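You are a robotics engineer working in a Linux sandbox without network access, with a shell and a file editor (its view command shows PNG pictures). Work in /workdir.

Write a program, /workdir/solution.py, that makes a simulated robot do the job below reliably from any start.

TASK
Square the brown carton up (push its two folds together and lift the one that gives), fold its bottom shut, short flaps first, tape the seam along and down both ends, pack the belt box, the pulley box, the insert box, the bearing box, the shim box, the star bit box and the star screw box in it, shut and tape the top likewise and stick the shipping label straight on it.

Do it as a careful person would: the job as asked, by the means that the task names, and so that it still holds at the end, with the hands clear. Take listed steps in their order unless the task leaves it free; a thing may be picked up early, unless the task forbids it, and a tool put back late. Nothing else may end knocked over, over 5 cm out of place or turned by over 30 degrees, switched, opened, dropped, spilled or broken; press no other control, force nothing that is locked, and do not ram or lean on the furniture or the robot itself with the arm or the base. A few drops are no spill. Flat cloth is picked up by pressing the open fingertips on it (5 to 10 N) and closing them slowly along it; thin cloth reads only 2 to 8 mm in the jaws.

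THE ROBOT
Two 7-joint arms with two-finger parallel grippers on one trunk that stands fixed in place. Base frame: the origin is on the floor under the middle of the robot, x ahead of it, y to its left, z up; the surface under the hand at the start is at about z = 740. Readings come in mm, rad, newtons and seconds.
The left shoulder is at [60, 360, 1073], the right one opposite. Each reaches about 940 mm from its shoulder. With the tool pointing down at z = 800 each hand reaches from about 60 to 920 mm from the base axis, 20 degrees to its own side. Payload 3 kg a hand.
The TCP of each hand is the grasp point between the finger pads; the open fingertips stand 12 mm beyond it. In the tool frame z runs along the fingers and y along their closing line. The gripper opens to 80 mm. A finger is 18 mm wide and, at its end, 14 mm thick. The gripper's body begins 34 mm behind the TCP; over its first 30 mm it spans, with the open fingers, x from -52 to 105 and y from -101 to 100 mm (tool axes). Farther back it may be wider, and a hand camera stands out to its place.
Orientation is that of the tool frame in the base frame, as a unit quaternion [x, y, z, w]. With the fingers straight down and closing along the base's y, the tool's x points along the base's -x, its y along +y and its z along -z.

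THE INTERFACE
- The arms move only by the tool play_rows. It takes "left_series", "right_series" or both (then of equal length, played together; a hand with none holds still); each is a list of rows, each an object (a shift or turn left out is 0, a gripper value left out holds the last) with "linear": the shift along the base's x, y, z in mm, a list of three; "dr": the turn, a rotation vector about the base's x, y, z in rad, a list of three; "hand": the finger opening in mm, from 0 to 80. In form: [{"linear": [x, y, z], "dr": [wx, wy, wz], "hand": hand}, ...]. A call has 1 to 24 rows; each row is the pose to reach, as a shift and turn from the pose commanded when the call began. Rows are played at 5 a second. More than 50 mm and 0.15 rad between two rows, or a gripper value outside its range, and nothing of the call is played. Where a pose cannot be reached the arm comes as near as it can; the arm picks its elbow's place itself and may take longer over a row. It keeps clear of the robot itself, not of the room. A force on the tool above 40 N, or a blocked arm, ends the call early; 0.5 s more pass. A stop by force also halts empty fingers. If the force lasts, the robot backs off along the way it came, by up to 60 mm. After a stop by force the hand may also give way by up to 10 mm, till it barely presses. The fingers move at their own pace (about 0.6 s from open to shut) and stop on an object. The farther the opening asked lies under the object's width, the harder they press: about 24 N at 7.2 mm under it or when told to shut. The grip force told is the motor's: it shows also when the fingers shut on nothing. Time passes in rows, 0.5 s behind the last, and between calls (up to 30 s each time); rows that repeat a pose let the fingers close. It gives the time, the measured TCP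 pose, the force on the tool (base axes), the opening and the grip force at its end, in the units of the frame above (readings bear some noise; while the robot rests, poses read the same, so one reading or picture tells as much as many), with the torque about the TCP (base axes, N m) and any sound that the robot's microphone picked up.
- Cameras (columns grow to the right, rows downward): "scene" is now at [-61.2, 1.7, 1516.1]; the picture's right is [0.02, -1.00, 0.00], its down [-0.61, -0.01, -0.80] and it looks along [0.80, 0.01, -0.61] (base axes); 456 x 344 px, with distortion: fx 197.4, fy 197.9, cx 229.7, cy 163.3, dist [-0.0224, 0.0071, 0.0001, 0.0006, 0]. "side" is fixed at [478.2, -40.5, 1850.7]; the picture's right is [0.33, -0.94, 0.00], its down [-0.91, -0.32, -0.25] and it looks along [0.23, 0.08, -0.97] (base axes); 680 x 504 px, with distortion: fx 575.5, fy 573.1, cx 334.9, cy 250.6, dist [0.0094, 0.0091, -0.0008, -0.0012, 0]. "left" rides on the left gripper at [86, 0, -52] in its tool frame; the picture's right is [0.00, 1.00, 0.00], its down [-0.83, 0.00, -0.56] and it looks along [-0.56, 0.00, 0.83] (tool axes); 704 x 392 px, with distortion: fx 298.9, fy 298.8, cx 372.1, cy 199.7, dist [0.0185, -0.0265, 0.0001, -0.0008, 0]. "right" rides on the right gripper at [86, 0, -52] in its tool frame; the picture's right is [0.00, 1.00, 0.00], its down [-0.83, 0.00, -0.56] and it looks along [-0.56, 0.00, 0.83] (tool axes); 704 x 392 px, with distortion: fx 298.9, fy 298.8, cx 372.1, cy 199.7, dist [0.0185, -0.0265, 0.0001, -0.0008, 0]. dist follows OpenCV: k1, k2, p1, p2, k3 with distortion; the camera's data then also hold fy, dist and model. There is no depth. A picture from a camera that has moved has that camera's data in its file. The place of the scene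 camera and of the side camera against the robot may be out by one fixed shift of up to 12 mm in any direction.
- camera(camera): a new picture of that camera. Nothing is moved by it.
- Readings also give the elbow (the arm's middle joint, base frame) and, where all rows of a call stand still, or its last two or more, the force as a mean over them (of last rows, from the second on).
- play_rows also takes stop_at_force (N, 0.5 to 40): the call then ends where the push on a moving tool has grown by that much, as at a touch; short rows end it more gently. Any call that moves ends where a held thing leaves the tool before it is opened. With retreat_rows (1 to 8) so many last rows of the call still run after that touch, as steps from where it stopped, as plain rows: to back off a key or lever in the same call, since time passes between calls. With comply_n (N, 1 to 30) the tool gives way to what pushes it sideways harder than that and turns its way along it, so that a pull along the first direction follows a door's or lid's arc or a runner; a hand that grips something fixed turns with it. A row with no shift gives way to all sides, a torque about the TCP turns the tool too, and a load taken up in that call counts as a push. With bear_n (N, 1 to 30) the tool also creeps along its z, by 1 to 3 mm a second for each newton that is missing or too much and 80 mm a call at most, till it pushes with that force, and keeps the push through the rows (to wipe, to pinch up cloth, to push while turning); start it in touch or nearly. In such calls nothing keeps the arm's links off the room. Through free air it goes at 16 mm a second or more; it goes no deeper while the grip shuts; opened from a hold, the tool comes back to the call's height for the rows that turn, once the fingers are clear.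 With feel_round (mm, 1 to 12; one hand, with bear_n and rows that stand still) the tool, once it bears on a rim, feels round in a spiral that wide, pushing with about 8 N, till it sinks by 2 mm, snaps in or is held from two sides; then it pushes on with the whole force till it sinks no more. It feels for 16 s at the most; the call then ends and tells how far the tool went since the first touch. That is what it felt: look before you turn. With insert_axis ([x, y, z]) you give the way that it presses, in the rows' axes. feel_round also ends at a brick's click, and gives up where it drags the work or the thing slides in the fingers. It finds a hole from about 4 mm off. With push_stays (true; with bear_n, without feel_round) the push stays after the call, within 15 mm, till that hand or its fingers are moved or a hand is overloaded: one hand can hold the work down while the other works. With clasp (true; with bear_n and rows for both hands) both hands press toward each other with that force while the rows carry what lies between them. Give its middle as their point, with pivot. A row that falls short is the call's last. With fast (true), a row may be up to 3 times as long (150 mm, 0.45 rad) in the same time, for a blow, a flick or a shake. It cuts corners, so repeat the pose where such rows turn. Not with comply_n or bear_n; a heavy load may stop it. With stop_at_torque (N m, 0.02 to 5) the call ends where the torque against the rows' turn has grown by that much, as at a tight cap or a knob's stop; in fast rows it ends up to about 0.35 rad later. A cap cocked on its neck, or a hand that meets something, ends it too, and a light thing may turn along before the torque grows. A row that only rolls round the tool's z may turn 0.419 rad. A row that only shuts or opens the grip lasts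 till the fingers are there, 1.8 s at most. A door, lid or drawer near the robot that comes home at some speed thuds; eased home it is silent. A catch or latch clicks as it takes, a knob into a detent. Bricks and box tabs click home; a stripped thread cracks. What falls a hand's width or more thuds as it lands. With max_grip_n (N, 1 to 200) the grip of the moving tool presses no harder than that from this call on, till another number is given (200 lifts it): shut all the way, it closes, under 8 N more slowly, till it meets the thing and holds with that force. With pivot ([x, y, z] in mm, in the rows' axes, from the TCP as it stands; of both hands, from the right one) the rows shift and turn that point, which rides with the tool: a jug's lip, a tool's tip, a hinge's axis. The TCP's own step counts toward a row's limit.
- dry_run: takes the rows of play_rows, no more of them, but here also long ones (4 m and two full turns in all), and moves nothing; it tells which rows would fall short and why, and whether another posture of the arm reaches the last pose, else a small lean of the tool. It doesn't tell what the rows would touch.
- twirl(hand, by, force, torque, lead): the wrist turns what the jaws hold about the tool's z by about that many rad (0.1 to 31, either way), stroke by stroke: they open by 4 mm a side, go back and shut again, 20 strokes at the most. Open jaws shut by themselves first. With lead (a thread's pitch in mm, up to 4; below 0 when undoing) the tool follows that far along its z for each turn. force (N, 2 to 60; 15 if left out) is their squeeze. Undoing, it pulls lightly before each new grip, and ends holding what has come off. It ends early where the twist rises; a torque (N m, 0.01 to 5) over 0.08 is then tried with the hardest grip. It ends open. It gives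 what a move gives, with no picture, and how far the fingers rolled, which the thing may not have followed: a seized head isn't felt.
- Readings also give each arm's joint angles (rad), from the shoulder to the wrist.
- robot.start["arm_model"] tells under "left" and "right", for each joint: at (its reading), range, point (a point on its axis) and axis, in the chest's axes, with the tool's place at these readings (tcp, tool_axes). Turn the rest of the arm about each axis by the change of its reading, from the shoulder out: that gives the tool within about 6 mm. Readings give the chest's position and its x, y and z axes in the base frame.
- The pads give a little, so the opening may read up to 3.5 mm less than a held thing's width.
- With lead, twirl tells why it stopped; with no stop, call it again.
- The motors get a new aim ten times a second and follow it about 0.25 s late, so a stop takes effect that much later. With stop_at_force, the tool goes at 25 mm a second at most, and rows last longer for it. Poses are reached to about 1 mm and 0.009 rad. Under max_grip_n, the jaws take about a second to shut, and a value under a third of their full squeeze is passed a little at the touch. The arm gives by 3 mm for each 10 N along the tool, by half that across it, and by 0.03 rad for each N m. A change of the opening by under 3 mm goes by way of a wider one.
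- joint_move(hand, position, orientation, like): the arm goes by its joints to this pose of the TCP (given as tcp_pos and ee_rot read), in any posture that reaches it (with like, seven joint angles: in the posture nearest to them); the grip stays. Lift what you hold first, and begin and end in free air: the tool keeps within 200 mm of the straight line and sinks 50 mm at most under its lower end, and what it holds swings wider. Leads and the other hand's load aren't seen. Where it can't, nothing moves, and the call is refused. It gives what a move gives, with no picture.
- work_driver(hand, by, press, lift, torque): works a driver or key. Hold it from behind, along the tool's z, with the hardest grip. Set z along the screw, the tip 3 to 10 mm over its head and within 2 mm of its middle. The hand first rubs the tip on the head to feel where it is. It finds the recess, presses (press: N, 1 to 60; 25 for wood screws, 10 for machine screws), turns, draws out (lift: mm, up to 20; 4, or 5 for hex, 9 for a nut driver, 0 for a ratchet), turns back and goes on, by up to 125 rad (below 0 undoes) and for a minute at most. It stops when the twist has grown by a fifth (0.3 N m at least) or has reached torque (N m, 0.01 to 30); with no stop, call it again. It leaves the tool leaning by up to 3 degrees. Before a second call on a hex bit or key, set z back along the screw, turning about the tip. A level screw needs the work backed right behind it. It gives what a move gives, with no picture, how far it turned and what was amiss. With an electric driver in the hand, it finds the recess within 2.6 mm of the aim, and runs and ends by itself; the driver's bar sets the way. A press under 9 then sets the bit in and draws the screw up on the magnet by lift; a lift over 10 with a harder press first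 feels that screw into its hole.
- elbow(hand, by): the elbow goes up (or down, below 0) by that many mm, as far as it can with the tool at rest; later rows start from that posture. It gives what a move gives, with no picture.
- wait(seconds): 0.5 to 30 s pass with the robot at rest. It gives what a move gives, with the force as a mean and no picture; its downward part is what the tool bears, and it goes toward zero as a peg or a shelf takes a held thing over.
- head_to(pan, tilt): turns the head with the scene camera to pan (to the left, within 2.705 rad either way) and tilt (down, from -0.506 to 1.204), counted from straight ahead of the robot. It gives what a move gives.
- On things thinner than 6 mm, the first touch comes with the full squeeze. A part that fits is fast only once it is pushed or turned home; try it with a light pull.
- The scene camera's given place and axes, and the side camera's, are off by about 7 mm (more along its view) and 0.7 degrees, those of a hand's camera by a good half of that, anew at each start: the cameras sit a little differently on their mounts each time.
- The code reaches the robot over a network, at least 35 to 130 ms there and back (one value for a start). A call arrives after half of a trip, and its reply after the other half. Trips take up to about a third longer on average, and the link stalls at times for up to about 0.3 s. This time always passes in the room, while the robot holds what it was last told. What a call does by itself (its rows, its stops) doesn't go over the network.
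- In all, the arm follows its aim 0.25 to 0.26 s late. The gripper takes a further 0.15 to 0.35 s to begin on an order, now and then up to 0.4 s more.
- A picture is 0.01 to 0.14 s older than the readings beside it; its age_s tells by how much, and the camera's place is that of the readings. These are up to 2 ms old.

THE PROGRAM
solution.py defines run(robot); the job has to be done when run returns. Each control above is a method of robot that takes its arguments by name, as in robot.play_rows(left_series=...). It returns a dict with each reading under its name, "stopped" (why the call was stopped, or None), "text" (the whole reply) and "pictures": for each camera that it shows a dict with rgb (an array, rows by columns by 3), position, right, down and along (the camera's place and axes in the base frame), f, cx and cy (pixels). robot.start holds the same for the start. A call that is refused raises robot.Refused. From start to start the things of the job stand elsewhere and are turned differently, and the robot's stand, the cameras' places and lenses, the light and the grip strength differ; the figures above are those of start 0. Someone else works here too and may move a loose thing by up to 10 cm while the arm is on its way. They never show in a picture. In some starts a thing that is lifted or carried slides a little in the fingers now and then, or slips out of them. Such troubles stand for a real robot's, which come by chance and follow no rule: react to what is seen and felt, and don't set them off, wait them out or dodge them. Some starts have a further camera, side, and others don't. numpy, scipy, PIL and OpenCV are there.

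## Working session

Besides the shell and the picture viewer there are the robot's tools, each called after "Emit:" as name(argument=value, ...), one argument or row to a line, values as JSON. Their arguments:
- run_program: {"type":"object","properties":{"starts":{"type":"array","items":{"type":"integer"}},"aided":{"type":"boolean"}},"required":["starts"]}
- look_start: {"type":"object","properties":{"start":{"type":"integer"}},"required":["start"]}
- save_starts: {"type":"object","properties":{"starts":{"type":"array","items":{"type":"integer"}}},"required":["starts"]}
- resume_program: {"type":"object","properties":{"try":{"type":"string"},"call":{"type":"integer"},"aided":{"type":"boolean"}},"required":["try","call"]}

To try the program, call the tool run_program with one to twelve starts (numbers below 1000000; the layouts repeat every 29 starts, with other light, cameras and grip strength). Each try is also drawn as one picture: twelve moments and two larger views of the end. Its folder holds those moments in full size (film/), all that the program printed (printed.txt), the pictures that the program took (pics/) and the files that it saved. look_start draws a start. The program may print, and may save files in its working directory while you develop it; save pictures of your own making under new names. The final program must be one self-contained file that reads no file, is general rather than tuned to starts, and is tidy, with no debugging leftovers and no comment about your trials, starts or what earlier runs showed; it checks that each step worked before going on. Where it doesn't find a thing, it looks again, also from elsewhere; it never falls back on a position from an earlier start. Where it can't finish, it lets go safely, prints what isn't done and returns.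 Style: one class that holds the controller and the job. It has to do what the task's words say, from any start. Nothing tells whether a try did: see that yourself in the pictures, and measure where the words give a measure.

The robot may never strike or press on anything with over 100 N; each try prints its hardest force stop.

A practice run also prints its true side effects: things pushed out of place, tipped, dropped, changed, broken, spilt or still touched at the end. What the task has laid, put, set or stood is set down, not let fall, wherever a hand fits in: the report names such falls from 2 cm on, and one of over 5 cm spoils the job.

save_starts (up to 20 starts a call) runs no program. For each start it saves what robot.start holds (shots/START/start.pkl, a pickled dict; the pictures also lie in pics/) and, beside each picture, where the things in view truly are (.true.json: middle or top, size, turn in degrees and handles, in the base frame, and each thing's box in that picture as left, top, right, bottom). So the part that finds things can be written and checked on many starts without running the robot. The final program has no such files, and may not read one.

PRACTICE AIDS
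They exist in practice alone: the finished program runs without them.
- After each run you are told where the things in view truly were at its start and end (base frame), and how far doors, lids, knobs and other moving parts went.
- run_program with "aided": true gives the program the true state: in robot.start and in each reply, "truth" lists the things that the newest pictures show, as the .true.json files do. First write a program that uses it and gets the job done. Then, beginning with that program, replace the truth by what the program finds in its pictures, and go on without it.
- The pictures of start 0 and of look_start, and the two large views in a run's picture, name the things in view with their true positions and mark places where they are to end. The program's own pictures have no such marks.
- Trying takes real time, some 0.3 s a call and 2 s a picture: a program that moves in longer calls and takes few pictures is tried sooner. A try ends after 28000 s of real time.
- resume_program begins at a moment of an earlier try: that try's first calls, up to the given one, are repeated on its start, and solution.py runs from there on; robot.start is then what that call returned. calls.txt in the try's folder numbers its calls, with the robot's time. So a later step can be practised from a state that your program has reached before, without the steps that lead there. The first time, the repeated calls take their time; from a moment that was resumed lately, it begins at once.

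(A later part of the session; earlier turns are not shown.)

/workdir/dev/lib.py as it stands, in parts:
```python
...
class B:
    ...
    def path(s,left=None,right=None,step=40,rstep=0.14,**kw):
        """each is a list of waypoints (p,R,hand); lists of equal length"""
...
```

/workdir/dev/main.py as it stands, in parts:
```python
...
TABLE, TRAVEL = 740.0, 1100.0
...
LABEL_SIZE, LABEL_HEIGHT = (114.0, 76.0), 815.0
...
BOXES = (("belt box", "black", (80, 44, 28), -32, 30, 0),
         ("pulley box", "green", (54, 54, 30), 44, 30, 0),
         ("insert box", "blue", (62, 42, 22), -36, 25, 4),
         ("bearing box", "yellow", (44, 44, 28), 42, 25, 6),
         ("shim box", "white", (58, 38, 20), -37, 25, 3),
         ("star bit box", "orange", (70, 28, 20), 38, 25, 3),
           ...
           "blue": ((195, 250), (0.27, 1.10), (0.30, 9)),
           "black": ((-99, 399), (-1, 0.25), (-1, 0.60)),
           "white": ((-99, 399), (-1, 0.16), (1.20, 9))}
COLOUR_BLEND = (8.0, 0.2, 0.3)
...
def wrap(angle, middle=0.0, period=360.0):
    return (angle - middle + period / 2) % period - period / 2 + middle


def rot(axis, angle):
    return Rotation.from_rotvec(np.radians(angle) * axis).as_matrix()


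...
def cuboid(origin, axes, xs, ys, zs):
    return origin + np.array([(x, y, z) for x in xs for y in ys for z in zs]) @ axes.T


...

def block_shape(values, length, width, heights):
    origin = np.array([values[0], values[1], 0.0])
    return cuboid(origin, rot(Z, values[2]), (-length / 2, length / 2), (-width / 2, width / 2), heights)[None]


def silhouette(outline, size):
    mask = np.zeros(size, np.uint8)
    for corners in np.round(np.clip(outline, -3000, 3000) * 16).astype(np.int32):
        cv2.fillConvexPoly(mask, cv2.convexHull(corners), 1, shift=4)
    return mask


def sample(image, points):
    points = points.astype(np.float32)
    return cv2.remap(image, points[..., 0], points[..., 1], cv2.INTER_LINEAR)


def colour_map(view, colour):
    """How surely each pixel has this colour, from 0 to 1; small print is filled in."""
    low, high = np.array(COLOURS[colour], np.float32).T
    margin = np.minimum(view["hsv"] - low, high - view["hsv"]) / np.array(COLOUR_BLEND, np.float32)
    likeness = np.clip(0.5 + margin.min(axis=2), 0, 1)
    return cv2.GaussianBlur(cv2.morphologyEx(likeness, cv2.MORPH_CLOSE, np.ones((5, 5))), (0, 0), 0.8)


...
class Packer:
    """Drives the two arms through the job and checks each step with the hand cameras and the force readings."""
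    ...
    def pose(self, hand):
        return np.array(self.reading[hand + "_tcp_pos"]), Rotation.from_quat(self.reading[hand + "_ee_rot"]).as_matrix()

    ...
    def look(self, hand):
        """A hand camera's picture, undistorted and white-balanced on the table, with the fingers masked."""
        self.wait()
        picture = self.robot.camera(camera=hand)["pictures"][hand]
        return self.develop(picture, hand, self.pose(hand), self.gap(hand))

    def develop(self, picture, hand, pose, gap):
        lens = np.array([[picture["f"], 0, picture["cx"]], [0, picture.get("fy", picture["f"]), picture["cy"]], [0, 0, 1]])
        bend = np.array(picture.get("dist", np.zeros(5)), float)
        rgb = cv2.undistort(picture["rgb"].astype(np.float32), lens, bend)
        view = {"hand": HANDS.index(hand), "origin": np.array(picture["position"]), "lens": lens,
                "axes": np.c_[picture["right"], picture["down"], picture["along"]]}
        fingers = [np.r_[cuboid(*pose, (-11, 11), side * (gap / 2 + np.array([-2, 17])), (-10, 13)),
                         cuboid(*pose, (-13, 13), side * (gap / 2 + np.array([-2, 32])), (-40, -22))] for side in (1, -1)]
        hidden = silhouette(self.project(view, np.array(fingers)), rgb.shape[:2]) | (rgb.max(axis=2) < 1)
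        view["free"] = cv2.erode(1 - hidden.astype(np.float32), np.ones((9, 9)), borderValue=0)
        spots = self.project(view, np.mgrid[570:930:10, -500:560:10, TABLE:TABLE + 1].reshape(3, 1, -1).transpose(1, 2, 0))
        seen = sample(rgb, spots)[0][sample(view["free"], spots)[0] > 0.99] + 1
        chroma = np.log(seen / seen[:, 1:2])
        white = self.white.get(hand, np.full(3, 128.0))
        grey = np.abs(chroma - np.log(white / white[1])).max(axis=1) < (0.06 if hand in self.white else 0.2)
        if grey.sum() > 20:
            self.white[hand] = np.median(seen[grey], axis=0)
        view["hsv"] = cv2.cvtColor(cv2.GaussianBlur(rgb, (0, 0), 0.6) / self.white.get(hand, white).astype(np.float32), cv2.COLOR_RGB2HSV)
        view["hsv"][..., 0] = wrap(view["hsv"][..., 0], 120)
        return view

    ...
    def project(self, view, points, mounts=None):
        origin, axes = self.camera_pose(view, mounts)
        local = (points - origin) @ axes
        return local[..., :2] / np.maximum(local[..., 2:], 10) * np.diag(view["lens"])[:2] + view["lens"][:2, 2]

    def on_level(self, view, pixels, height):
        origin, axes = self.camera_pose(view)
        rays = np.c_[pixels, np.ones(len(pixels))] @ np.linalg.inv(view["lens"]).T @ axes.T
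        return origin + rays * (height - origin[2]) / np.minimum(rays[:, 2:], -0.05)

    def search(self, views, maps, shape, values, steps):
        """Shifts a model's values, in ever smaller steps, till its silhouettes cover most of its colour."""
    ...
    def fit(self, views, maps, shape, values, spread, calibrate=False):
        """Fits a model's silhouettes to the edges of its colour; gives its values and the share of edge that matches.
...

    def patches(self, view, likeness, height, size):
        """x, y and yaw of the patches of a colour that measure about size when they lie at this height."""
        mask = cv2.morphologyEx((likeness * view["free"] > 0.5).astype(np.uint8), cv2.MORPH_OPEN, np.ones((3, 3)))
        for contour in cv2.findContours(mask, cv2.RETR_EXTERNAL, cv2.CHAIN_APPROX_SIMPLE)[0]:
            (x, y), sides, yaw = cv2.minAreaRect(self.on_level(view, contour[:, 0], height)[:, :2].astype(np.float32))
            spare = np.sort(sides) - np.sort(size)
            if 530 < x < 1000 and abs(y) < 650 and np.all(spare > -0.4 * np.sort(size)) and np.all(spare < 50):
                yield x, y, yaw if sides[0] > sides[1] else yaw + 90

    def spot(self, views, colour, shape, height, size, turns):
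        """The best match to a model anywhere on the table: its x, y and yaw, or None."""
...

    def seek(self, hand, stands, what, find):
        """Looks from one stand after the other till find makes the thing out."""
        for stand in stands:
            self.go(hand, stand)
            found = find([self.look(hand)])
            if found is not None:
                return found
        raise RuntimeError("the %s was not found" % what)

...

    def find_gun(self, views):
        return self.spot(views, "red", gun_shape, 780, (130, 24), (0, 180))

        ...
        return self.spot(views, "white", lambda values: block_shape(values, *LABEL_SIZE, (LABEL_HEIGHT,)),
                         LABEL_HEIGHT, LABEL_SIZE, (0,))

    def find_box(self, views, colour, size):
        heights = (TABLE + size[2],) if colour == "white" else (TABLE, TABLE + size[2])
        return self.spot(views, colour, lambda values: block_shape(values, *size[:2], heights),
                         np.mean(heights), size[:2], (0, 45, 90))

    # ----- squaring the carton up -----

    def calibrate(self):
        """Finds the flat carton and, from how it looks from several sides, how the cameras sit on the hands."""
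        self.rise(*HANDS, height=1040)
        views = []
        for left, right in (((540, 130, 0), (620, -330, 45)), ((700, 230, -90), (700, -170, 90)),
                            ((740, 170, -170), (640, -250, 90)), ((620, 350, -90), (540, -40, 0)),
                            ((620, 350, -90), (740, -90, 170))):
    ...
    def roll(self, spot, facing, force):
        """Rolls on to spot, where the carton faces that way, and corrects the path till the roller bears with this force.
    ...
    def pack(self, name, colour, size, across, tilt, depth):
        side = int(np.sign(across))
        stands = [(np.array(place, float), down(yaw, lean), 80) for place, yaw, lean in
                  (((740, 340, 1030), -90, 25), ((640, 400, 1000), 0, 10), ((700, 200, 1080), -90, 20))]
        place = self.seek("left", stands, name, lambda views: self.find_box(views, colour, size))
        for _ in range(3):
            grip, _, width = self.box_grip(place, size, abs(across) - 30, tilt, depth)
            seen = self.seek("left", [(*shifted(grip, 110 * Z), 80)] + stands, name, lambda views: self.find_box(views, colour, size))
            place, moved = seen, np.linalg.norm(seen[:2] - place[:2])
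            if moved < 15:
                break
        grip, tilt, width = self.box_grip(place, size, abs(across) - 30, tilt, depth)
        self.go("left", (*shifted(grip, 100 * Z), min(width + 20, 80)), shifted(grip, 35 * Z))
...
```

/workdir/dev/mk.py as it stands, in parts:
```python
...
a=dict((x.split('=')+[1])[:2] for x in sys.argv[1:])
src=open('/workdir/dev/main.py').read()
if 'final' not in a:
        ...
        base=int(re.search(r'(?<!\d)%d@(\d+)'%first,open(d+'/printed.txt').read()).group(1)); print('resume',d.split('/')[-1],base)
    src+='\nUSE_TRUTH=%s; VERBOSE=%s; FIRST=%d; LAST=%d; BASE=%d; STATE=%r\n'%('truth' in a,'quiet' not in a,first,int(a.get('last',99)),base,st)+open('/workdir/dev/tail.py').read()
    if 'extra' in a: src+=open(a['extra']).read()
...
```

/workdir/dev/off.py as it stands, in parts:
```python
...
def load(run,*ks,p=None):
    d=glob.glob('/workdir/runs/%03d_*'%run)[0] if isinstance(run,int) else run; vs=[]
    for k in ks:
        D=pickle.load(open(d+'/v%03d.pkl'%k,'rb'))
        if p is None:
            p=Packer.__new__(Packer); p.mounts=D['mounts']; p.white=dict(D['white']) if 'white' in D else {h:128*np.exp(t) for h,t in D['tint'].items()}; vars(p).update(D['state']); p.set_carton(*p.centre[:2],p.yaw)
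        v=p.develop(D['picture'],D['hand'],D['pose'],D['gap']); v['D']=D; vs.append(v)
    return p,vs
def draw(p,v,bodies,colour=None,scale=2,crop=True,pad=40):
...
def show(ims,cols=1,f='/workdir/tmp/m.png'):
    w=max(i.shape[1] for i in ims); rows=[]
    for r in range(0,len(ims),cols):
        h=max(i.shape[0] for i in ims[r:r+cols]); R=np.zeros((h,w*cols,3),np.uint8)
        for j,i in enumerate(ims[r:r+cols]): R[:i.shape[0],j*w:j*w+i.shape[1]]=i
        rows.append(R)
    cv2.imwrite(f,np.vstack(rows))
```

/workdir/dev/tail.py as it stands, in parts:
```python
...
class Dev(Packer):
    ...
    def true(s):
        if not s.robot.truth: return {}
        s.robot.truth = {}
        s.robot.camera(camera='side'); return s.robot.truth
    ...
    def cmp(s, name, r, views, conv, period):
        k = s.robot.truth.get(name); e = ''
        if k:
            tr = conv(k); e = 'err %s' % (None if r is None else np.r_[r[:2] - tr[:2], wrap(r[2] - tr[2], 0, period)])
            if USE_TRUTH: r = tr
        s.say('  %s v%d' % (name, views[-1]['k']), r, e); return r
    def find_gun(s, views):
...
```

```bash
cd /workdir; python3 - <<'E'
import sys; sys.path.insert(0,'dev')
from off import *
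ims=[]
for k in (39,41,42):
    p,vs=load(73,k); ims.append(draw(p,vs[0],block_shape((710,320,88),80,44,(740,768)),'black',1,False)); print(p.white)
    q=p.project(vs[0],np.array([[690,320,768.],[710,290,768],[710,281,755],[688,320,750]])).astype(int); print([vs[0]['hsv'][b,a] for a,b in q])
show(ims)
E
```

```text
{'right': array([106.1, 101.8, 104.7], dtype=float32), 'left': array([112. , 105.1, 105.3], dtype=float32)}
[array([241.4,   0. ,   0.7], dtype=float32), array([248.7,   0. ,   0.6], dtype=float32), array([258.4,   0. ,   0.6], dtype=float32), array([241.3,   0. ,   0.7], dtype=float32)]
{'right': array([106.1, 101.8, 104.7], dtype=float32), 'left': array([106. ,  99.8, 100.3], dtype=float32)}
[array([252. ,   0. ,   0.5], dtype=float32), array([-23. ,   0. ,   0.5], dtype=float32), array([-31.8,   0. ,   0.5], dtype=float32), array([261.4,   0. ,   0.5], dtype=float32)]
{'right': array([106.1, 101.8, 104.7], dtype=float32), 'left': array([113.6, 106.8, 106.8], dtype=float32)}
[array([229.7,   0. ,   0.7], dtype=float32), array([255.9,   0. ,   0.6], dtype=float32), array([234.9,   0. ,   0.6], dtype=float32), array([229.6,   0. ,   0.7], dtype=float32)]
```

View /workdir/tmp/m.png

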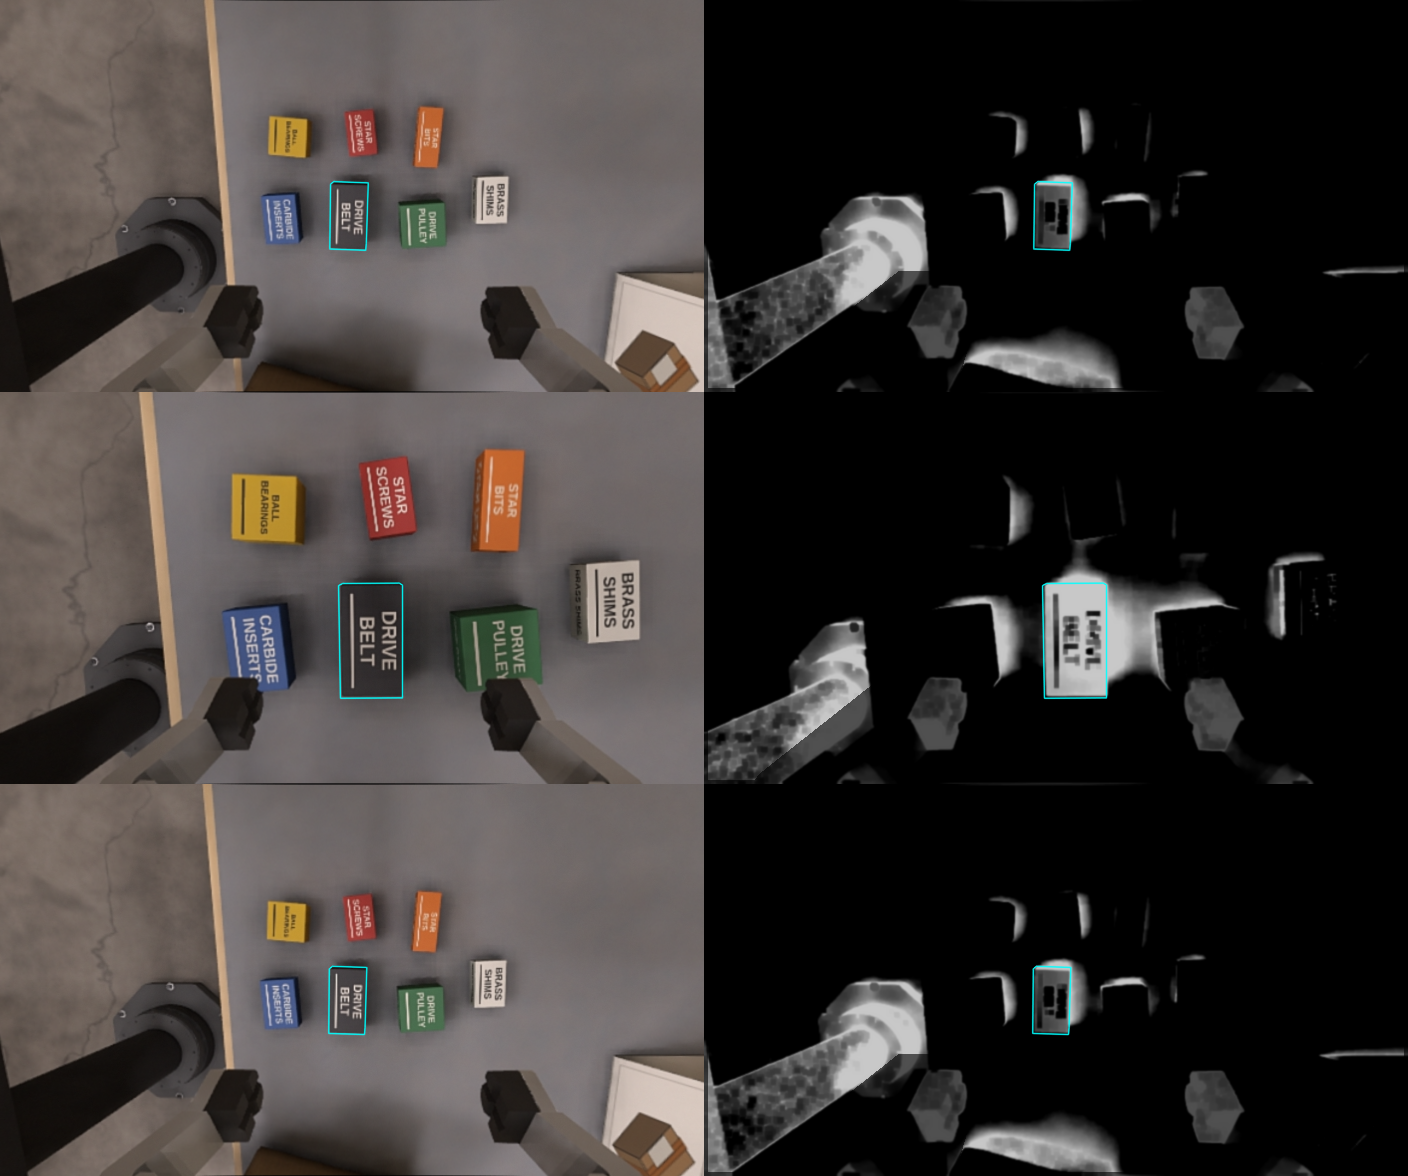

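```bash
cd /workdir; python3 - <<'E'
s=open('dev/main.py').read()
old=s[s.index("    def find_gun(self, views):"):s.index("    # ----- squaring the carton up")]
new='''    def find_gun(self, view):
        """x, y and yaw of the best match to the gun's red parts anywhere on the table, or None."""
        red = colour_map(view, "red")
        mask = cv2.morphologyEx((red * view["free"] > 0.5).astype(np.uint8), cv2.MORPH_OPEN, np.ones((3, 3)))
        best, needed = None, 0.6
        for contour in cv2.findContours(mask, cv2.RETR_EXTERNAL, cv2.CHAIN_APPROX_SIMPLE)[0]:
            (x, y), sides, yaw = cv2.minAreaRect(self.on_level(view, contour[:, 0], 780)[:, :2].astype(np.float32))
            if 530 < x < 1000 and 75 < max(sides) < 180 and 14 < min(sides) < 75:
                for turn in (0, 180) if sides[0] > sides[1] else (90, 270):
                    values = self.search([view], [red], gun_shape, (x, y, yaw + turn), (8, 8, 16))
                    values, match = self.fit([view], [red], gun_shape, values, (10, 10, 10))
                    if match > needed:
                        best, needed = values, match
        return best

    def match_rectangle(self, view, likeness, size, middle, span, pitch, yaws):
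        """The level rectangle of this size near middle with the sharpest outline round the colour: score, x, y, yaw."""
        layers = np.dstack([np.log(view["rgb"] + 0.1), likeness, view["free"]])
        grid = np.mgrid[-span:span + pitch:pitch, -span:span + pitch:pitch, 0:1][..., 0].transpose(1, 2, 0)
        length, width = (int(round(side / pitch)) for side in size)
        best = (0, 0, 0, 0)
        for yaw in yaws:
            points = middle + grid @ rot(Z, yaw).T
            pixels = self.project(view, points)
            plan, (colour, free) = sample(layers[..., :3].copy(), pixels), cv2.split(sample(layers[..., 3:].copy(), pixels))
            outline = 0
            for axis, (across, along) in enumerate(((length, width), (width, length))):
                step = cv2.blur(np.roll(plan, 1, axis) - np.roll(plan, -1, axis), ((int(9 / pitch), 1), (1, int(9 / pitch)))[axis])
                step = np.linalg.norm(step, axis=2) * (free > 0.99) / pitch
                window = ((along, 1), (1, along))[axis]
                edge = cv2.blur(step / (step + 0.08), window) / np.maximum(cv2.blur(free, window), 0.6)
                outline = outline + np.sqrt(np.roll(edge, across // 2, axis)) + np.sqrt(np.roll(edge, across // 2 - across, axis))
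            filled = cv2.blur(colour * free, (width, length)) / np.maximum(cv2.blur(free, (width, length)), 0.7)
            score = (outline / 4) ** 2 * np.minimum(filled / 0.75, 1) * (points[..., 0] > 530)
            peak = np.unravel_index(np.argmax(score), score.shape)
            best = max(best, (score[peak], *points[peak][:2], yaw))
        return best

    def find_top(self, view, colour, size, height, near, span):
        """x, y and yaw of a box's top or of the label, looked for within span of near; None if it is not there."""
        likeness = colour_map(view, colour)
        _, x, y, yaw = self.match_rectangle(view, likeness, size, np.array([*near[:2], height]), span + size[0] // 2, 2, range(0, 180, 5))
        score, *place = self.match_rectangle(view, likeness, size, np.array([x, y, height]), size[0] // 2 + 8, 0.5, yaw + np.arange(-5, 6))
        self.score = score
        return np.array(place) if score > 0.4 else None

'''
s=s.replace(old,new)
old=s[s.index("    def patches(self"):s.index("    def seek(self")]
s=s.replace(old,'')
old=s[s.index("def block_shape("):s.index("def silhouette(")]
s=s.replace(old,'')
s=s.replace('''        view["hsv"] = cv2.cvtColor(cv2.GaussianBlur(rgb, (0, 0), 0.6) / self.white.get(hand, white).astype(np.float32), cv2.COLOR_RGB2HSV)
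''','''        view["rgb"] = cv2.GaussianBlur(rgb, (0, 0), 0.6) / self.white.get(hand, white).astype(np.float32)
        view["hsv"] = cv2.cvtColor(view["rgb"], cv2.COLOR_RGB2HSV)
''')
s=s.replace('"black": ((-99, 399), (-1, 0.25), (-1, 0.60))','"black": ((-99, 399), (-1, 0.25), (-1, 0.85))').replace('(-1, 0.16), (1.20, 9))','(-1, 0.18), (1.10, 9))')
open('dev/main.py','w').write(s)
E
cat > dev/tb.py <<'E'
import sys,json,time; sys.path.insert(0,'/workdir/dev')
from off import *
def shot(i,hand):
    S=pickle.load(open('/workdir/shots/%d/start.pkl'%i,'rb')); p=Packer(types.SimpleNamespace(start=S))
    v=p.develop(S['pictures'][hand],hand,p.pose(hand),80); v['D']=dict(picture=S['pictures'][hand])
    d=json.load(open(glob.glob('/workdir/shots/%d/pics/*%s.true.json'%(i,hand))[0])); d=d if isinstance(d,list) else d['things']
    return p,v,{t['name']:t for t in d}
def test(tag,p,v,T):
    out=[]
    for name,col,size,*_ in BOXES:
        t0=time.time(); r=p.find_top(v,col,size[:2],TABLE+size[2],(750,350),240); k=T.get(name)
        e=None if r is None or k is None else np.r_[r[:2]-k['centre'][:2],wrap(r[2]-k['yaw'],0,90 if size[0]==size[1] else 180)]
        out.append('%s %.2f %s'%(col[:3],p.score,'-' if k is None else 'NONE' if e is None else '%.0f,%.0f,%.0f'%tuple(e)))
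    print(tag,' | '.join(out),'%.1fs'%(time.time()-t0))
if __name__=='__main__':
    for k in (39,40,41,44,45):
        p,vs=load(73,k); test(k,p,vs[0],vs[0]['D']['truth'])
    for i in range(12): test(i,*shot(i,'left'))
E
python3 dev/tb.py
```

```text
39 bla 0.82 0,0,0 | gre 0.78 0,0,0 | blu 0.84 6,8,0 | yel 0.88 1,0,0 | whi 0.91 -1,-0,0 | ora 0.83 -0,-1,1 | red 0.82 1,-0,-1 0.4s
40 bla 0.87 -0,1,0 | gre 0.82 -13,5,6 | blu 0.83 -0,1,0 | yel 0.88 0,0,0 | whi 0.86 -2,-0,-1 | ora 0.81 -1,-0,0 | red 0.83 -1,0,0 0.4s
41 bla 0.88 1,2,0 | gre 0.74 -10,-8,-24 | blu 0.83 8,2,1 | yel 0.91 9,-1,0 | whi 0.93 -1,-0,0 | ora 0.89 0,-1,0 | red 0.88 1,0,0 0.4s
44 bla 0.63 -127,351,43 | gre 0.79 7,1,0 | blu 0.83 6,8,1 | yel 0.88 1,-0,0 | whi 0.91 -1,-0,0 | ora 0.83 0,-1,0 | red 0.82 1,-0,0 0.4s
45 bla 0.62 175,357,-67 | gre 0.87 9,2,0 | blu 0.85 3,1,0 | yel 0.91 11,-1,-1 | whi 0.94 0,0,0 | ora 0.90 1,-1,0 | red 0.89 2,-0,0 0.4s
0 bla 0.74 2,0,-1 | gre 0.75 -15,-1,-2 | blu 0.76 -2,-2,0 | yel 0.82 1,1,0 | whi 0.70 8,-2,-1 | ora 0.73 5,2,0 | red 0.78 -12,-2,-1 0.4s
1 bla 0.76 -10,-1,1 | gre 0.74 -47,3,-16 | blu 0.78 -20,10,5 | yel 0.80 3,-1,0 | whi 0.64 -4,-2,-2 | ora 0.72 -1,-2,1 | red 0.79 -19,-3,-2 0.4s
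2 bla 0.85 1,-1,1 | gre 0.83 -21,2,-4 | blu 0.83 -0,1,0 | yel 0.85 -0,0,0 | whi 0.69 1,-7,88 | ora 0.76 2,1,0 | red 0.82 1,2,1 0.3s
3 bla 0.82 -2,-1,0 | gre 0.77 6,-2,0 | blu 0.83 -2,-1,1 | yel 0.84 -1,-1,0 | whi 0.76 -2,-2,2 | ora 0.79 -2,-1,0 | red 0.83 -4,-1,0 0.4s
4 bla 0.84 -3,-0,-1 | gre 0.77 3,-2,0 | blu 0.81 -8,5,-1 | yel 0.86 -1,-3,-1 | whi 0.76 -6,-3,-1 | ora 0.73 -5,-4,0 | red 0.83 -19,-6,1 0.4s
5 bla 0.79 -7,-2,-1 | gre 0.78 -1,-3,-1 | blu 0.79 -13,-3,0 | yel 0.83 1,-5,1 | whi 0.74 -10,-5,0 | ora 0.73 -9,-5,0 | red 0.78 -6,-4,1 0.4s
6 bla 0.83 -3,-2,1 | gre 0.80 3,-1,1 | blu 0.81 -9,-2,1 | yel 0.85 -4,-2,1 | whi 0.77 -4,-1,-1 | ora 0.75 -4,-2,0 | red 0.82 -19,-2,-2 0.4s
7 bla 0.83 -3,2,-1 | gre 0.79 3,-0,-3 | blu 0.81 -10,8,1 | yel 0.85 -1,-1,0 | whi 0.78 -6,-1,1 | ora 0.76 -4,-2,1 | red 0.78 -3,-1,0 0.3s
8 bla 0.78 0,-5,0 | gre 0.40 -22,14,-44 | blu 0.83 -3,-4,-1 | yel 0.86 3,-4,0 | whi 0.69 7,-15,5 | ora 0.76 4,-5,1 | red 0.86 -12,-2,-1 0.4s
9 bla 0.79 -0,0,0 | gre 0.79 7,-0,-1 | blu 0.81 -1,-1,0 | yel 0.83 -1,-0,0 | whi 0.72 1,-1,-1 | ora 0.74 0,-0,0 | red 0.81 2,1,0 0.4s
10 bla 0.78 -35,6,7 | gre 0.73 -28,-1,-6 | blu 0.76 5,8,-4 | yel 0.79 0,-0,0 | whi 0.73 -4,-1,-2 | ora 0.74 1,-0,-4 | red 0.76 -3,-1,-5 0.4s
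11 bla 0.83 7,-3,0 | gre 0.81 15,-5,-1 | blu 0.80 6,-4,0 | yel 0.85 6,-4,0 | whi 0.75 10,-6,-2 | ora 0.75 7,-5,1 | red 0.80 -8,-6,-1 0.4s
```

```bash
cd /workdir; python3 - <<'E'
s=open('dev/main.py').read()
old=s[s.index("    def match_rectangle("):s.index("    # ----- squaring the carton up")]
new='''    def match_rectangle(self, view, colour, size, middle, span, pitch, yaws):
        """The level, printed rectangle of this size near middle that has the sharpest outline: score, x, y, yaw."""
        shades, marks = np.log(view["rgb"] + 0.1), np.dstack([colour_map(view, colour), view["free"]])
        erase = cv2.MORPH_CLOSE if colour in ("yellow", "white") else cv2.MORPH_OPEN
        grid = np.mgrid[-span:span + pitch:pitch, -span:span + pitch:pitch, 0:1][..., 0].transpose(1, 2, 0)
        length, width, stretch = (int(round(side / pitch)) for side in (*size, 7))
        best = (0, 0, 0, 0)
        for yaw in yaws:
            points = middle + grid @ rot(Z, yaw).T
            pixels = self.project(view, points)
            printed, (likeness, free) = sample(shades, pixels), cv2.split(sample(marks, pixels))
            plain = cv2.morphologyEx(printed, erase, np.ones((stretch | 1, stretch | 1)))
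            outline = 0
            for axis, (across, along) in enumerate(((length, width), (width, length))):
                step = np.linalg.norm(np.roll(plain, 1, axis) - np.roll(plain, -1, axis), axis=2) * (free > 0.99) / pitch
                window = (along, 1) if axis == 0 else (1, along)
                edge = np.sqrt(np.abs(cv2.blur(step / (step + 0.08), window)) / np.maximum(cv2.blur(free, window), 0.6))
                outline = outline + np.roll(edge, across // 2, axis) + np.roll(edge, across // 2 - across, axis)
            shares = [cv2.blur(layer * free, (width, length)) / np.maximum(cv2.blur(free, (width, length)), 0.7)
                      for layer in (likeness, np.abs(printed - plain).max(axis=2) > 0.2)]
            score = (outline / 4) ** 2 * np.minimum(shares[0] / 0.65, 1) * np.minimum(shares[1] / 0.08, 1) * (points[..., 0] > 530)
            peak = np.unravel_index(np.argmax(score), score.shape)
            best = max(best, (score[peak], *points[peak][:2], yaw))
        return best

    def find_top(self, view, colour, size, height, near, span):
        """x, y and yaw of a box's top or of the label, looked for within span of near; None if it is not there."""
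        _, x, y, yaw = self.match_rectangle(view, colour, size, np.array([*near[:2], height]), span + size[0] // 2, 2, range(0, 180, 5))
        score, *place = self.match_rectangle(view, colour, size, np.array([x, y, height]), size[0] // 2 + 8, 0.5, yaw + np.arange(-5, 6))
        self.score = score
        return np.array(place) if score > 0.4 else None

'''
s=s.replace(old,new)
open('dev/main.py','w').write(s)
E
python3 dev/tb.py
```

```text
39 bla 0.82 0,0,0 | gre 0.78 0,0,0 | blu 0.80 1,1,-1 | yel 0.88 1,0,0 | whi 0.91 -1,-0,0 | ora 0.84 0,-1,0 | red 0.82 1,-0,-1 0.4s
40 bla 0.88 -1,1,0 | gre 0.81 -1,1,0 | blu 0.84 -0,2,-1 | yel 0.88 0,0,0 | whi 0.86 -2,-0,-1 | ora 0.82 -1,0,0 | red 0.84 -1,0,0 0.4s
41 bla 0.88 1,2,0 | gre 0.62 -9,9,-7 | blu 0.78 2,1,2 | yel 0.90 2,0,0 | whi 0.93 -1,-0,0 | ora 0.90 0,-1,0 | red 0.89 1,0,0 0.4s
44 bla 0.58 -113,344,67 | gre 0.79 0,0,0 | blu 0.81 1,1,0 | yel 0.88 1,-0,0 | whi 0.91 -1,-0,0 | ora 0.84 0,-1,0 | red 0.83 0,-0,0 0.4s
45 bla 0.55 208,340,-59 | gre 0.83 1,1,0 | blu 0.85 3,1,0 | yel 0.90 3,0,0 | whi 0.93 -0,-0,0 | ora 0.90 1,-1,0 | red 0.90 2,-0,0 0.4s
0 bla 0.75 4,0,0 | gre 0.62 -16,9,-12 | blu 0.76 2,-1,0 | yel 0.82 1,1,0 | whi 0.32 NONE | ora 0.64 -14,0,-1 | red 0.78 -28,-8,-3 0.4s
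1 bla 0.75 -7,-0,-1 | gre 0.42 -10,12,-8 | blu 0.77 -4,1,0 | yel 0.80 -4,-0,-1 | whi 0.26 NONE | ora 0.32 NONE | red 0.74 -36,-5,0 0.4s
2 bla 0.86 1,-1,0 | gre 0.84 -21,2,-4 | blu 0.84 -0,0,0 | yel 0.85 -0,0,0 | whi 0.35 NONE | ora 0.76 -28,2,-4 | red 0.83 1,2,0 0.4s
3 bla 0.82 -2,-0,0 | gre 0.76 -3,-0,1 | blu 0.84 -2,-1,1 | yel 0.85 -1,-1,0 | whi 0.41 -2,-2,3 | ora 0.79 -2,-1,0 | red 0.82 -35,2,0 0.4s
4 bla 0.85 -3,-0,-1 | gre 0.76 -6,-1,-1 | blu 0.81 -1,1,-1 | yel 0.86 -0,-4,-1 | whi 0.26 NONE | ora 0.63 -6,-4,5 | red 0.82 -3,-5,1 0.4s
5 bla 0.79 -8,-1,-1 | gre 0.75 -20,-3,3 | blu 0.78 -6,-3,0 | yel 0.83 -6,-4,0 | whi 0.48 -173,-35,1 | ora 0.73 -9,-5,4 | red 0.76 -41,-6,-1 0.4s
6 bla 0.84 -3,-2,0 | gre 0.78 3,-1,1 | blu 0.81 -4,-2,1 | yel 0.85 -4,-2,1 | whi 0.29 NONE | ora 0.75 -4,-2,1 | red 0.80 -4,-1,-2 0.4s
7 bla 0.84 -3,2,-1 | gre 0.77 -15,0,1 | blu 0.80 -2,1,-1 | yel 0.85 -1,-1,0 | whi 0.74 -6,-1,5 | ora 0.61 -21,-0,-2 | red 0.79 -3,-1,0 0.4s
8 bla 0.78 0,-5,1 | gre 0.21 NONE | blu 0.83 3,-5,0 | yel 0.86 3,-4,0 | whi 0.40 4,1,7 | ora 0.76 4,-5,0 | red 0.82 4,-4,0 0.3s
9 bla 0.79 -0,0,0 | gre 0.76 -9,-1,-1 | blu 0.81 -1,-1,0 | yel 0.83 -1,-0,1 | whi 0.48 -166,4,-6 | ora 0.75 0,-0,1 | red 0.79 -0,1,0 0.4s
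10 bla 0.75 -4,1,1 | gre 0.35 NONE | blu 0.72 -18,1,-2 | yel 0.79 0,-0,0 | whi 0.44 -167,-8,-9 | ora 0.37 NONE | red 0.75 -33,-5,-2 0.4s
11 bla 0.83 7,-3,0 | gre 0.77 -1,-5,0 | blu 0.80 6,-4,-1 | yel 0.85 6,-4,0 | whi 0.41 -10,-1,9 | ora 0.55 -5,-6,23 | red 0.79 -27,-7,0 0.4s
```

```bash
cd /workdir; python3 - <<'E'
import sys; sys.path.insert(0,'dev')
from tb import *
ims=[]
def crop(p,v,T,name):
    c=p.project(v,np.array([T[name]['centre']],float))[0].astype(int); r=55
    a=np.pad(v['rgb'],((r,r),(r,r),(0,0)))[c[1]:c[1]+2*r,c[0]:c[0]+2*r]
    return cv2.resize(np.clip(a[:,:,::-1]*170,0,255).astype(np.uint8),None,fx=2,fy=2,interpolation=cv2.INTER_CUBIC)
L=[]
for k in (39,40): p,vs=load(73,k); L.append((p,vs[0],vs[0]['D']['truth']))
for i in (0,1,2,3,4,5,8,10,11,12): L.append(shot(i,'left'))
show([crop(*x,'belt box') for x in L]+[crop(*x,'shim box') for x in L],6)
for p,v,T in L:
    k=T['belt box']; V=cv2.morphologyEx(v['hsv'][...,2],cv2.MORPH_OPEN,np.ones((5,5))); R=rot(Z,k['yaw'])
    top=sample(V,p.project(v,(np.array(k['centre'])+np.array([[33,0,14],[-33,0,14]])@R.T)[None]))
    ring=sample(V,p.project(v,(np.array(k['centre'])+np.array([[45,0,-14],[-45,0,-14],[0,27,-14],[0,-27,-14]])@R.T)[None]))
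    print(np.round(top*100),np.round(ring*100))
E
```

```text
[[64. 63.]] [[63. 48. 52. 85.]]
[[54. 54.]] [[ 55.  48. 114.  82.]]
[[49. 49.]] [[40. 58. 95. 82.]]
[[45. 47.]] [[41. 64. 85. 82.]]
[[47. 48.]] [[46. 71. 49. 81.]]
[[45. 45.]] [[25. 51. 83. 90.]]
[[49. 51.]] [[49. 69. 80. 87.]]
[[48. 47.]] [[51. 73. 75. 49.]]
[[44. 41.]] [[27. 76. 57. 80.]]
[[50. 46.]] [[101.  63.  71.  82.]]
[[49. 48.]] [[ 28.  76. 105.  85.]]
[[62. 45.]] [[96. 44. 85. 73.]]
```

View /workdir/tmp/m.png

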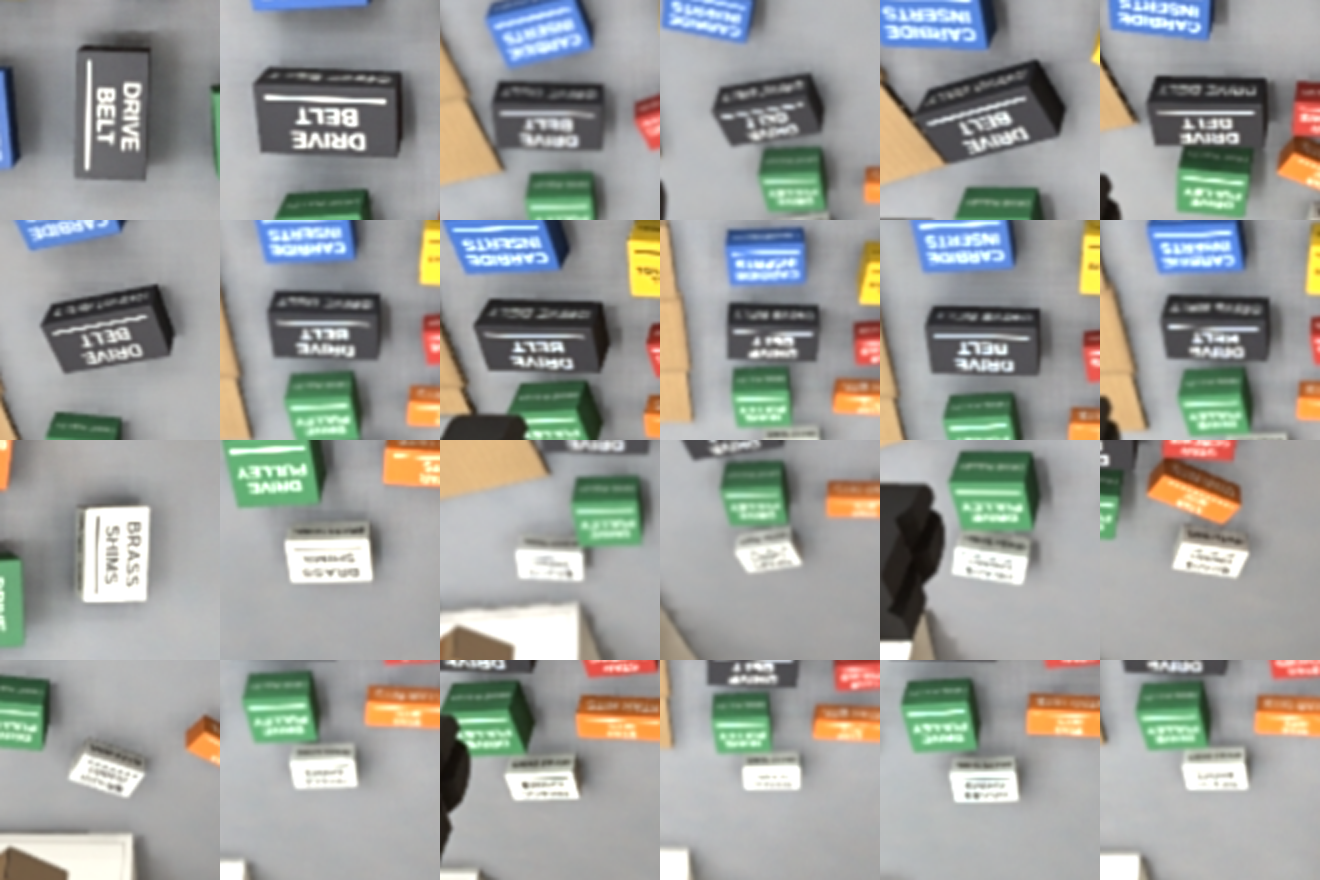

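```bash
cd /workdir; python3 - <<'E'
s=open('dev/main.py').read()
old=s[s.index("    def find_gun(self, view):"):s.index("    # ----- squaring the carton up")]
new='''    def find_gun(self, view):
        return self.spot(view, "red", gun_shape, 780, (130, 24), (0, 180))

    def find_label(self, view):
        return self.spot(view, "white", lambda values: block_shape(values, *LABEL_SIZE, (LABEL_HEIGHT,)),
                         LABEL_HEIGHT, LABEL_SIZE, (0,))

    def find_box(self, view, colour, size):
        top = TABLE + size[2]
        if colour == "black":
            _, x, y, yaw = self.sharpest_outline(view, size, np.array([750, 300, top]), 300, 2, range(0, 180, 5))
            score, *place = self.sharpest_outline(view, size, np.array([x, y, top]), size[0] // 2 + 8, 0.5, yaw + np.arange(-5, 6))
            return np.array(place) if score > 0.62 else None
        heights = (top,) if colour == "white" else (TABLE, top)
        return self.spot(view, colour, lambda values: block_shape(values, *size[:2], heights), np.mean(heights), size[:2], (0, 45, 90))

    def sharpest_outline(self, view, size, middle, span, pitch, yaws):
        """Score, x, y and yaw of the best dark, printed rectangle near middle: only its edges tell it from a shadow."""
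        layers = np.dstack([np.log(view["hsv"][..., 2] + 0.1), colour_map(view, "black"), view["free"]])
        grid = np.mgrid[-span:span + pitch:pitch, -span:span + pitch:pitch, 0:1][..., 0].transpose(1, 2, 0)
        length, width, stroke = (int(side / pitch) for side in (*size[:2], 7))
        best = (0, 0, 0, 0)
        for yaw in yaws:
            points = middle + grid @ rot(Z, yaw).T
            printed, dark, free = cv2.split(sample(layers, self.project(view, points)))
            plain = cv2.morphologyEx(printed, cv2.MORPH_OPEN, np.ones((stroke | 1, stroke | 1)))
            outline = 0
            for axis, across, window in ((0, length, (width, 1)), (1, width, (1, length))):
                step = np.abs(np.roll(plain, 1, axis) - np.roll(plain, -1, axis)) * (free > 0.99) / pitch
                edge = np.sqrt(np.abs(cv2.blur(step / (step + 0.05), window)))
                outline = outline + np.roll(edge, across // 2, axis) + np.roll(edge, -(across // 2), axis)
            darkness, lettering = (cv2.blur(layer * free, (width, length)) for layer in (dark, printed > plain + 0.25))
            score = (outline / 4) ** 2 * np.minimum(darkness / 0.65, 1) * np.minimum(lettering / 0.12, 1) * (points[..., 0] > 540)
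            peak = np.unravel_index(np.argmax(score), score.shape)
            best = max(best, (score[peak], *points[peak][:2], yaw))
        self.score = best[0]
        return best

'''
s=s.replace(old,new)
s=s.replace('''    def seek(self, hand, stands, what, find):''','''    def spot(self, view, colour, shape, height, size, turns):
        """x, y and yaw of the best match to a model among the patches of its colour that measure about size, or None."""
        likeness = colour_map(view, colour)
        mask = cv2.morphologyEx((likeness * view["free"] > 0.5).astype(np.uint8), cv2.MORPH_OPEN, np.ones((3, 3)))
        best, needed = None, 0.6
        for contour in cv2.findContours(mask, cv2.RETR_EXTERNAL, cv2.CHAIN_APPROX_SIMPLE)[0]:
            (x, y), sides, yaw = cv2.minAreaRect(self.on_level(view, contour[:, 0], height)[:, :2].astype(np.float32))
            spare = np.sort(sides) - np.sort(size)
            if 530 < x < 1000 and abs(y) < 650 and np.all(spare > -0.4 * np.sort(size)) and np.all(spare < 50):
                for turn in turns:
                    values = self.search([view], [likeness], shape, (x, y, yaw + turn + 90 * (sides[0] < sides[1])), (8, 8, 16))
                    values, match = self.fit([view], [likeness], shape, values, (10, 10, 10))
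                    if match > needed:
                        best, needed = values, match
        self.score = needed
        return best

    def seek(self, hand, stands, what, find):''')
s=s.replace("found = find([self.look(hand)])","found = find(self.look(hand))")
s=s.replace("lambda views: self.find_box(views, colour, size)","lambda view: self.find_box(view, colour, size)")
s=s.replace('''def silhouette(''','''def block_shape(values, length, width, heights):
    origin = np.array([values[0], values[1], 0.0])
    return cuboid(origin, rot(Z, values[2]), (-length / 2, length / 2), (-width / 2, width / 2), heights)[None]


def silhouette(''')
s=s.replace('(-1, 0.18), (1.10, 9))','(-1, 0.16), (1.20, 9))')
open('dev/main.py','w').write(s)
t=open('dev/tail.py').read()
t=t.replace("(name, views[-1]['k']), r, e)","(name, views['k']), r, e, 'm%.2f' % s.score)")
open('dev/tail.py','w').write(t)
t=open('dev/tb.py').read()
t=t.replace("p.find_top(v,col,size[:2],TABLE+size[2],(750,350),240)","p.find_box(v,col,size)")
open('dev/tb.py','w').write(t)
E
python3 dev/tb.py
```

```text
39 bla 0.81 0,0,0 | gre 1.00 0,0,-0 | blu 1.00 0,0,-0 | yel 0.75 1,0,0 | whi 1.00 -1,-0,-0 | ora 1.00 1,-0,-0 | red 1.00 1,-0,-0 0.0s
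40 bla 0.87 -1,1,0 | gre 1.00 -0,0,-2 | blu 1.00 0,1,-0 | yel 1.00 1,1,-0 | whi 1.00 -2,-1,-0 | ora 1.00 0,-0,-0 | red 1.00 0,0,0 0.0s
41 bla 0.86 1,2,0 | gre 0.99 1,-0,0 | blu 0.82 1,0,-1 | yel 0.74 2,0,-0 | whi 1.00 -1,0,-0 | ora 1.00 1,-0,-0 | red 1.00 1,0,0 0.0s
44 bla 0.38 NONE | gre 1.00 0,-0,-0 | blu 1.00 0,0,-0 | yel 0.75 1,0,1 | whi 1.00 -1,-0,0 | ora 1.00 1,-0,-0 | red 1.00 1,-0,-0 0.0s
45 bla 0.51 NONE | gre 1.00 1,1,-0 | blu 0.99 2,1,-0 | yel 0.74 3,0,-1 | whi 1.00 0,-0,0 | ora 1.00 1,-0,0 | red 1.00 2,-0,0 0.0s
0 bla 0.64 -6,11,52 | gre 1.00 8,-1,-0 | blu 1.00 4,-2,1 | yel 1.00 2,1,-0 | whi 0.73 4,-2,-4 | ora 1.00 6,2,-0 | red 1.00 5,1,-1 0.0s
1 bla 0.64 -20,-3,2 | gre 1.00 -2,-2,-2 | blu 1.00 -3,-0,0 | yel 1.00 -3,0,0 | whi 1.00 -8,-3,-0 | ora 1.00 -3,-1,-1 | red 1.00 -3,-1,-2 0.0s
2 bla 0.85 0,-1,0 | gre 1.00 4,-2,0 | blu 1.00 1,-1,0 | yel 1.00 1,1,-0 | whi 0.88 6,-0,3 | ora 1.00 4,1,-0 | red 1.00 2,2,0 0.0s
3 bla 0.79 -2,-1,0 | gre 0.70 4,-2,1 | blu 1.00 -1,-2,0 | yel 1.00 -0,-1,0 | whi 1.00 -3,-2,2 | ora 1.00 -0,-1,-0 | red 1.00 0,-1,1 0.0s
4 bla 0.84 -4,-0,-1 | gre 1.00 -4,-2,-4 | blu 0.97 0,-1,1 | yel 0.98 1,-3,1 | whi 1.00 -6,-3,-1 | ora 1.00 -3,-4,-3 | red 1.00 -1,-4,2 0.0s
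5 bla 0.78 -8,-2,-1 | gre 1.00 -7,-4,-2 | blu 1.00 -5,-3,-0 | yel 1.00 -5,-3,-1 | whi 0.73 -14,-6,1 | ora 1.00 -8,-5,1 | red 1.00 -6,-4,-0 0.0s
6 bla 0.82 -3,-1,2 | gre 1.00 -2,-2,-1 | blu 1.00 -2,-3,0 | yel 1.00 -3,-2,-0 | whi 1.00 -6,-2,1 | ora 1.00 -3,-1,0 | red 1.00 -3,-2,-0 0.0s
7 bla 0.82 -3,2,-1 | gre 1.00 -3,-1,-2 | blu 1.00 -1,0,-1 | yel 1.00 -0,-1,-1 | whi 1.00 -7,-2,-0 | ora 1.00 -3,-2,-1 | red 1.00 -2,-1,0 0.0s
8 bla 0.66 -36,7,-29 | gre 0.60 NONE | blu 1.00 4,-6,0 | yel 1.00 4,-5,-0 | whi 0.96 7,-6,-0 | ora 1.00 6,-5,1 | red 1.00 5,-5,0 0.0s
9 bla 0.58 NONE | gre 1.00 2,-1,-0 | blu 1.00 -0,-1,0 | yel 1.00 -0,1,-0 | whi 0.65 -4,-1,5 | ora 1.00 2,1,0 | red 1.00 1,0,-1 0.0s
10 bla 0.56 NONE | gre 1.00 -2,0,-1 | blu 1.00 1,1,-0 | yel 1.00 2,1,2 | whi 0.96 -8,-2,2 | ora 1.00 -1,-1,-0 | red 1.00 1,-0,-0 0.0s
11 bla 0.82 7,-3,0 | gre 1.00 9,-6,-1 | blu 1.00 7,-5,-0 | yel 1.00 7,-4,-1 | whi 0.81 6,-6,-2 | ora 1.00 9,-5,1 | red 1.00 8,-4,-0 0.0s
```

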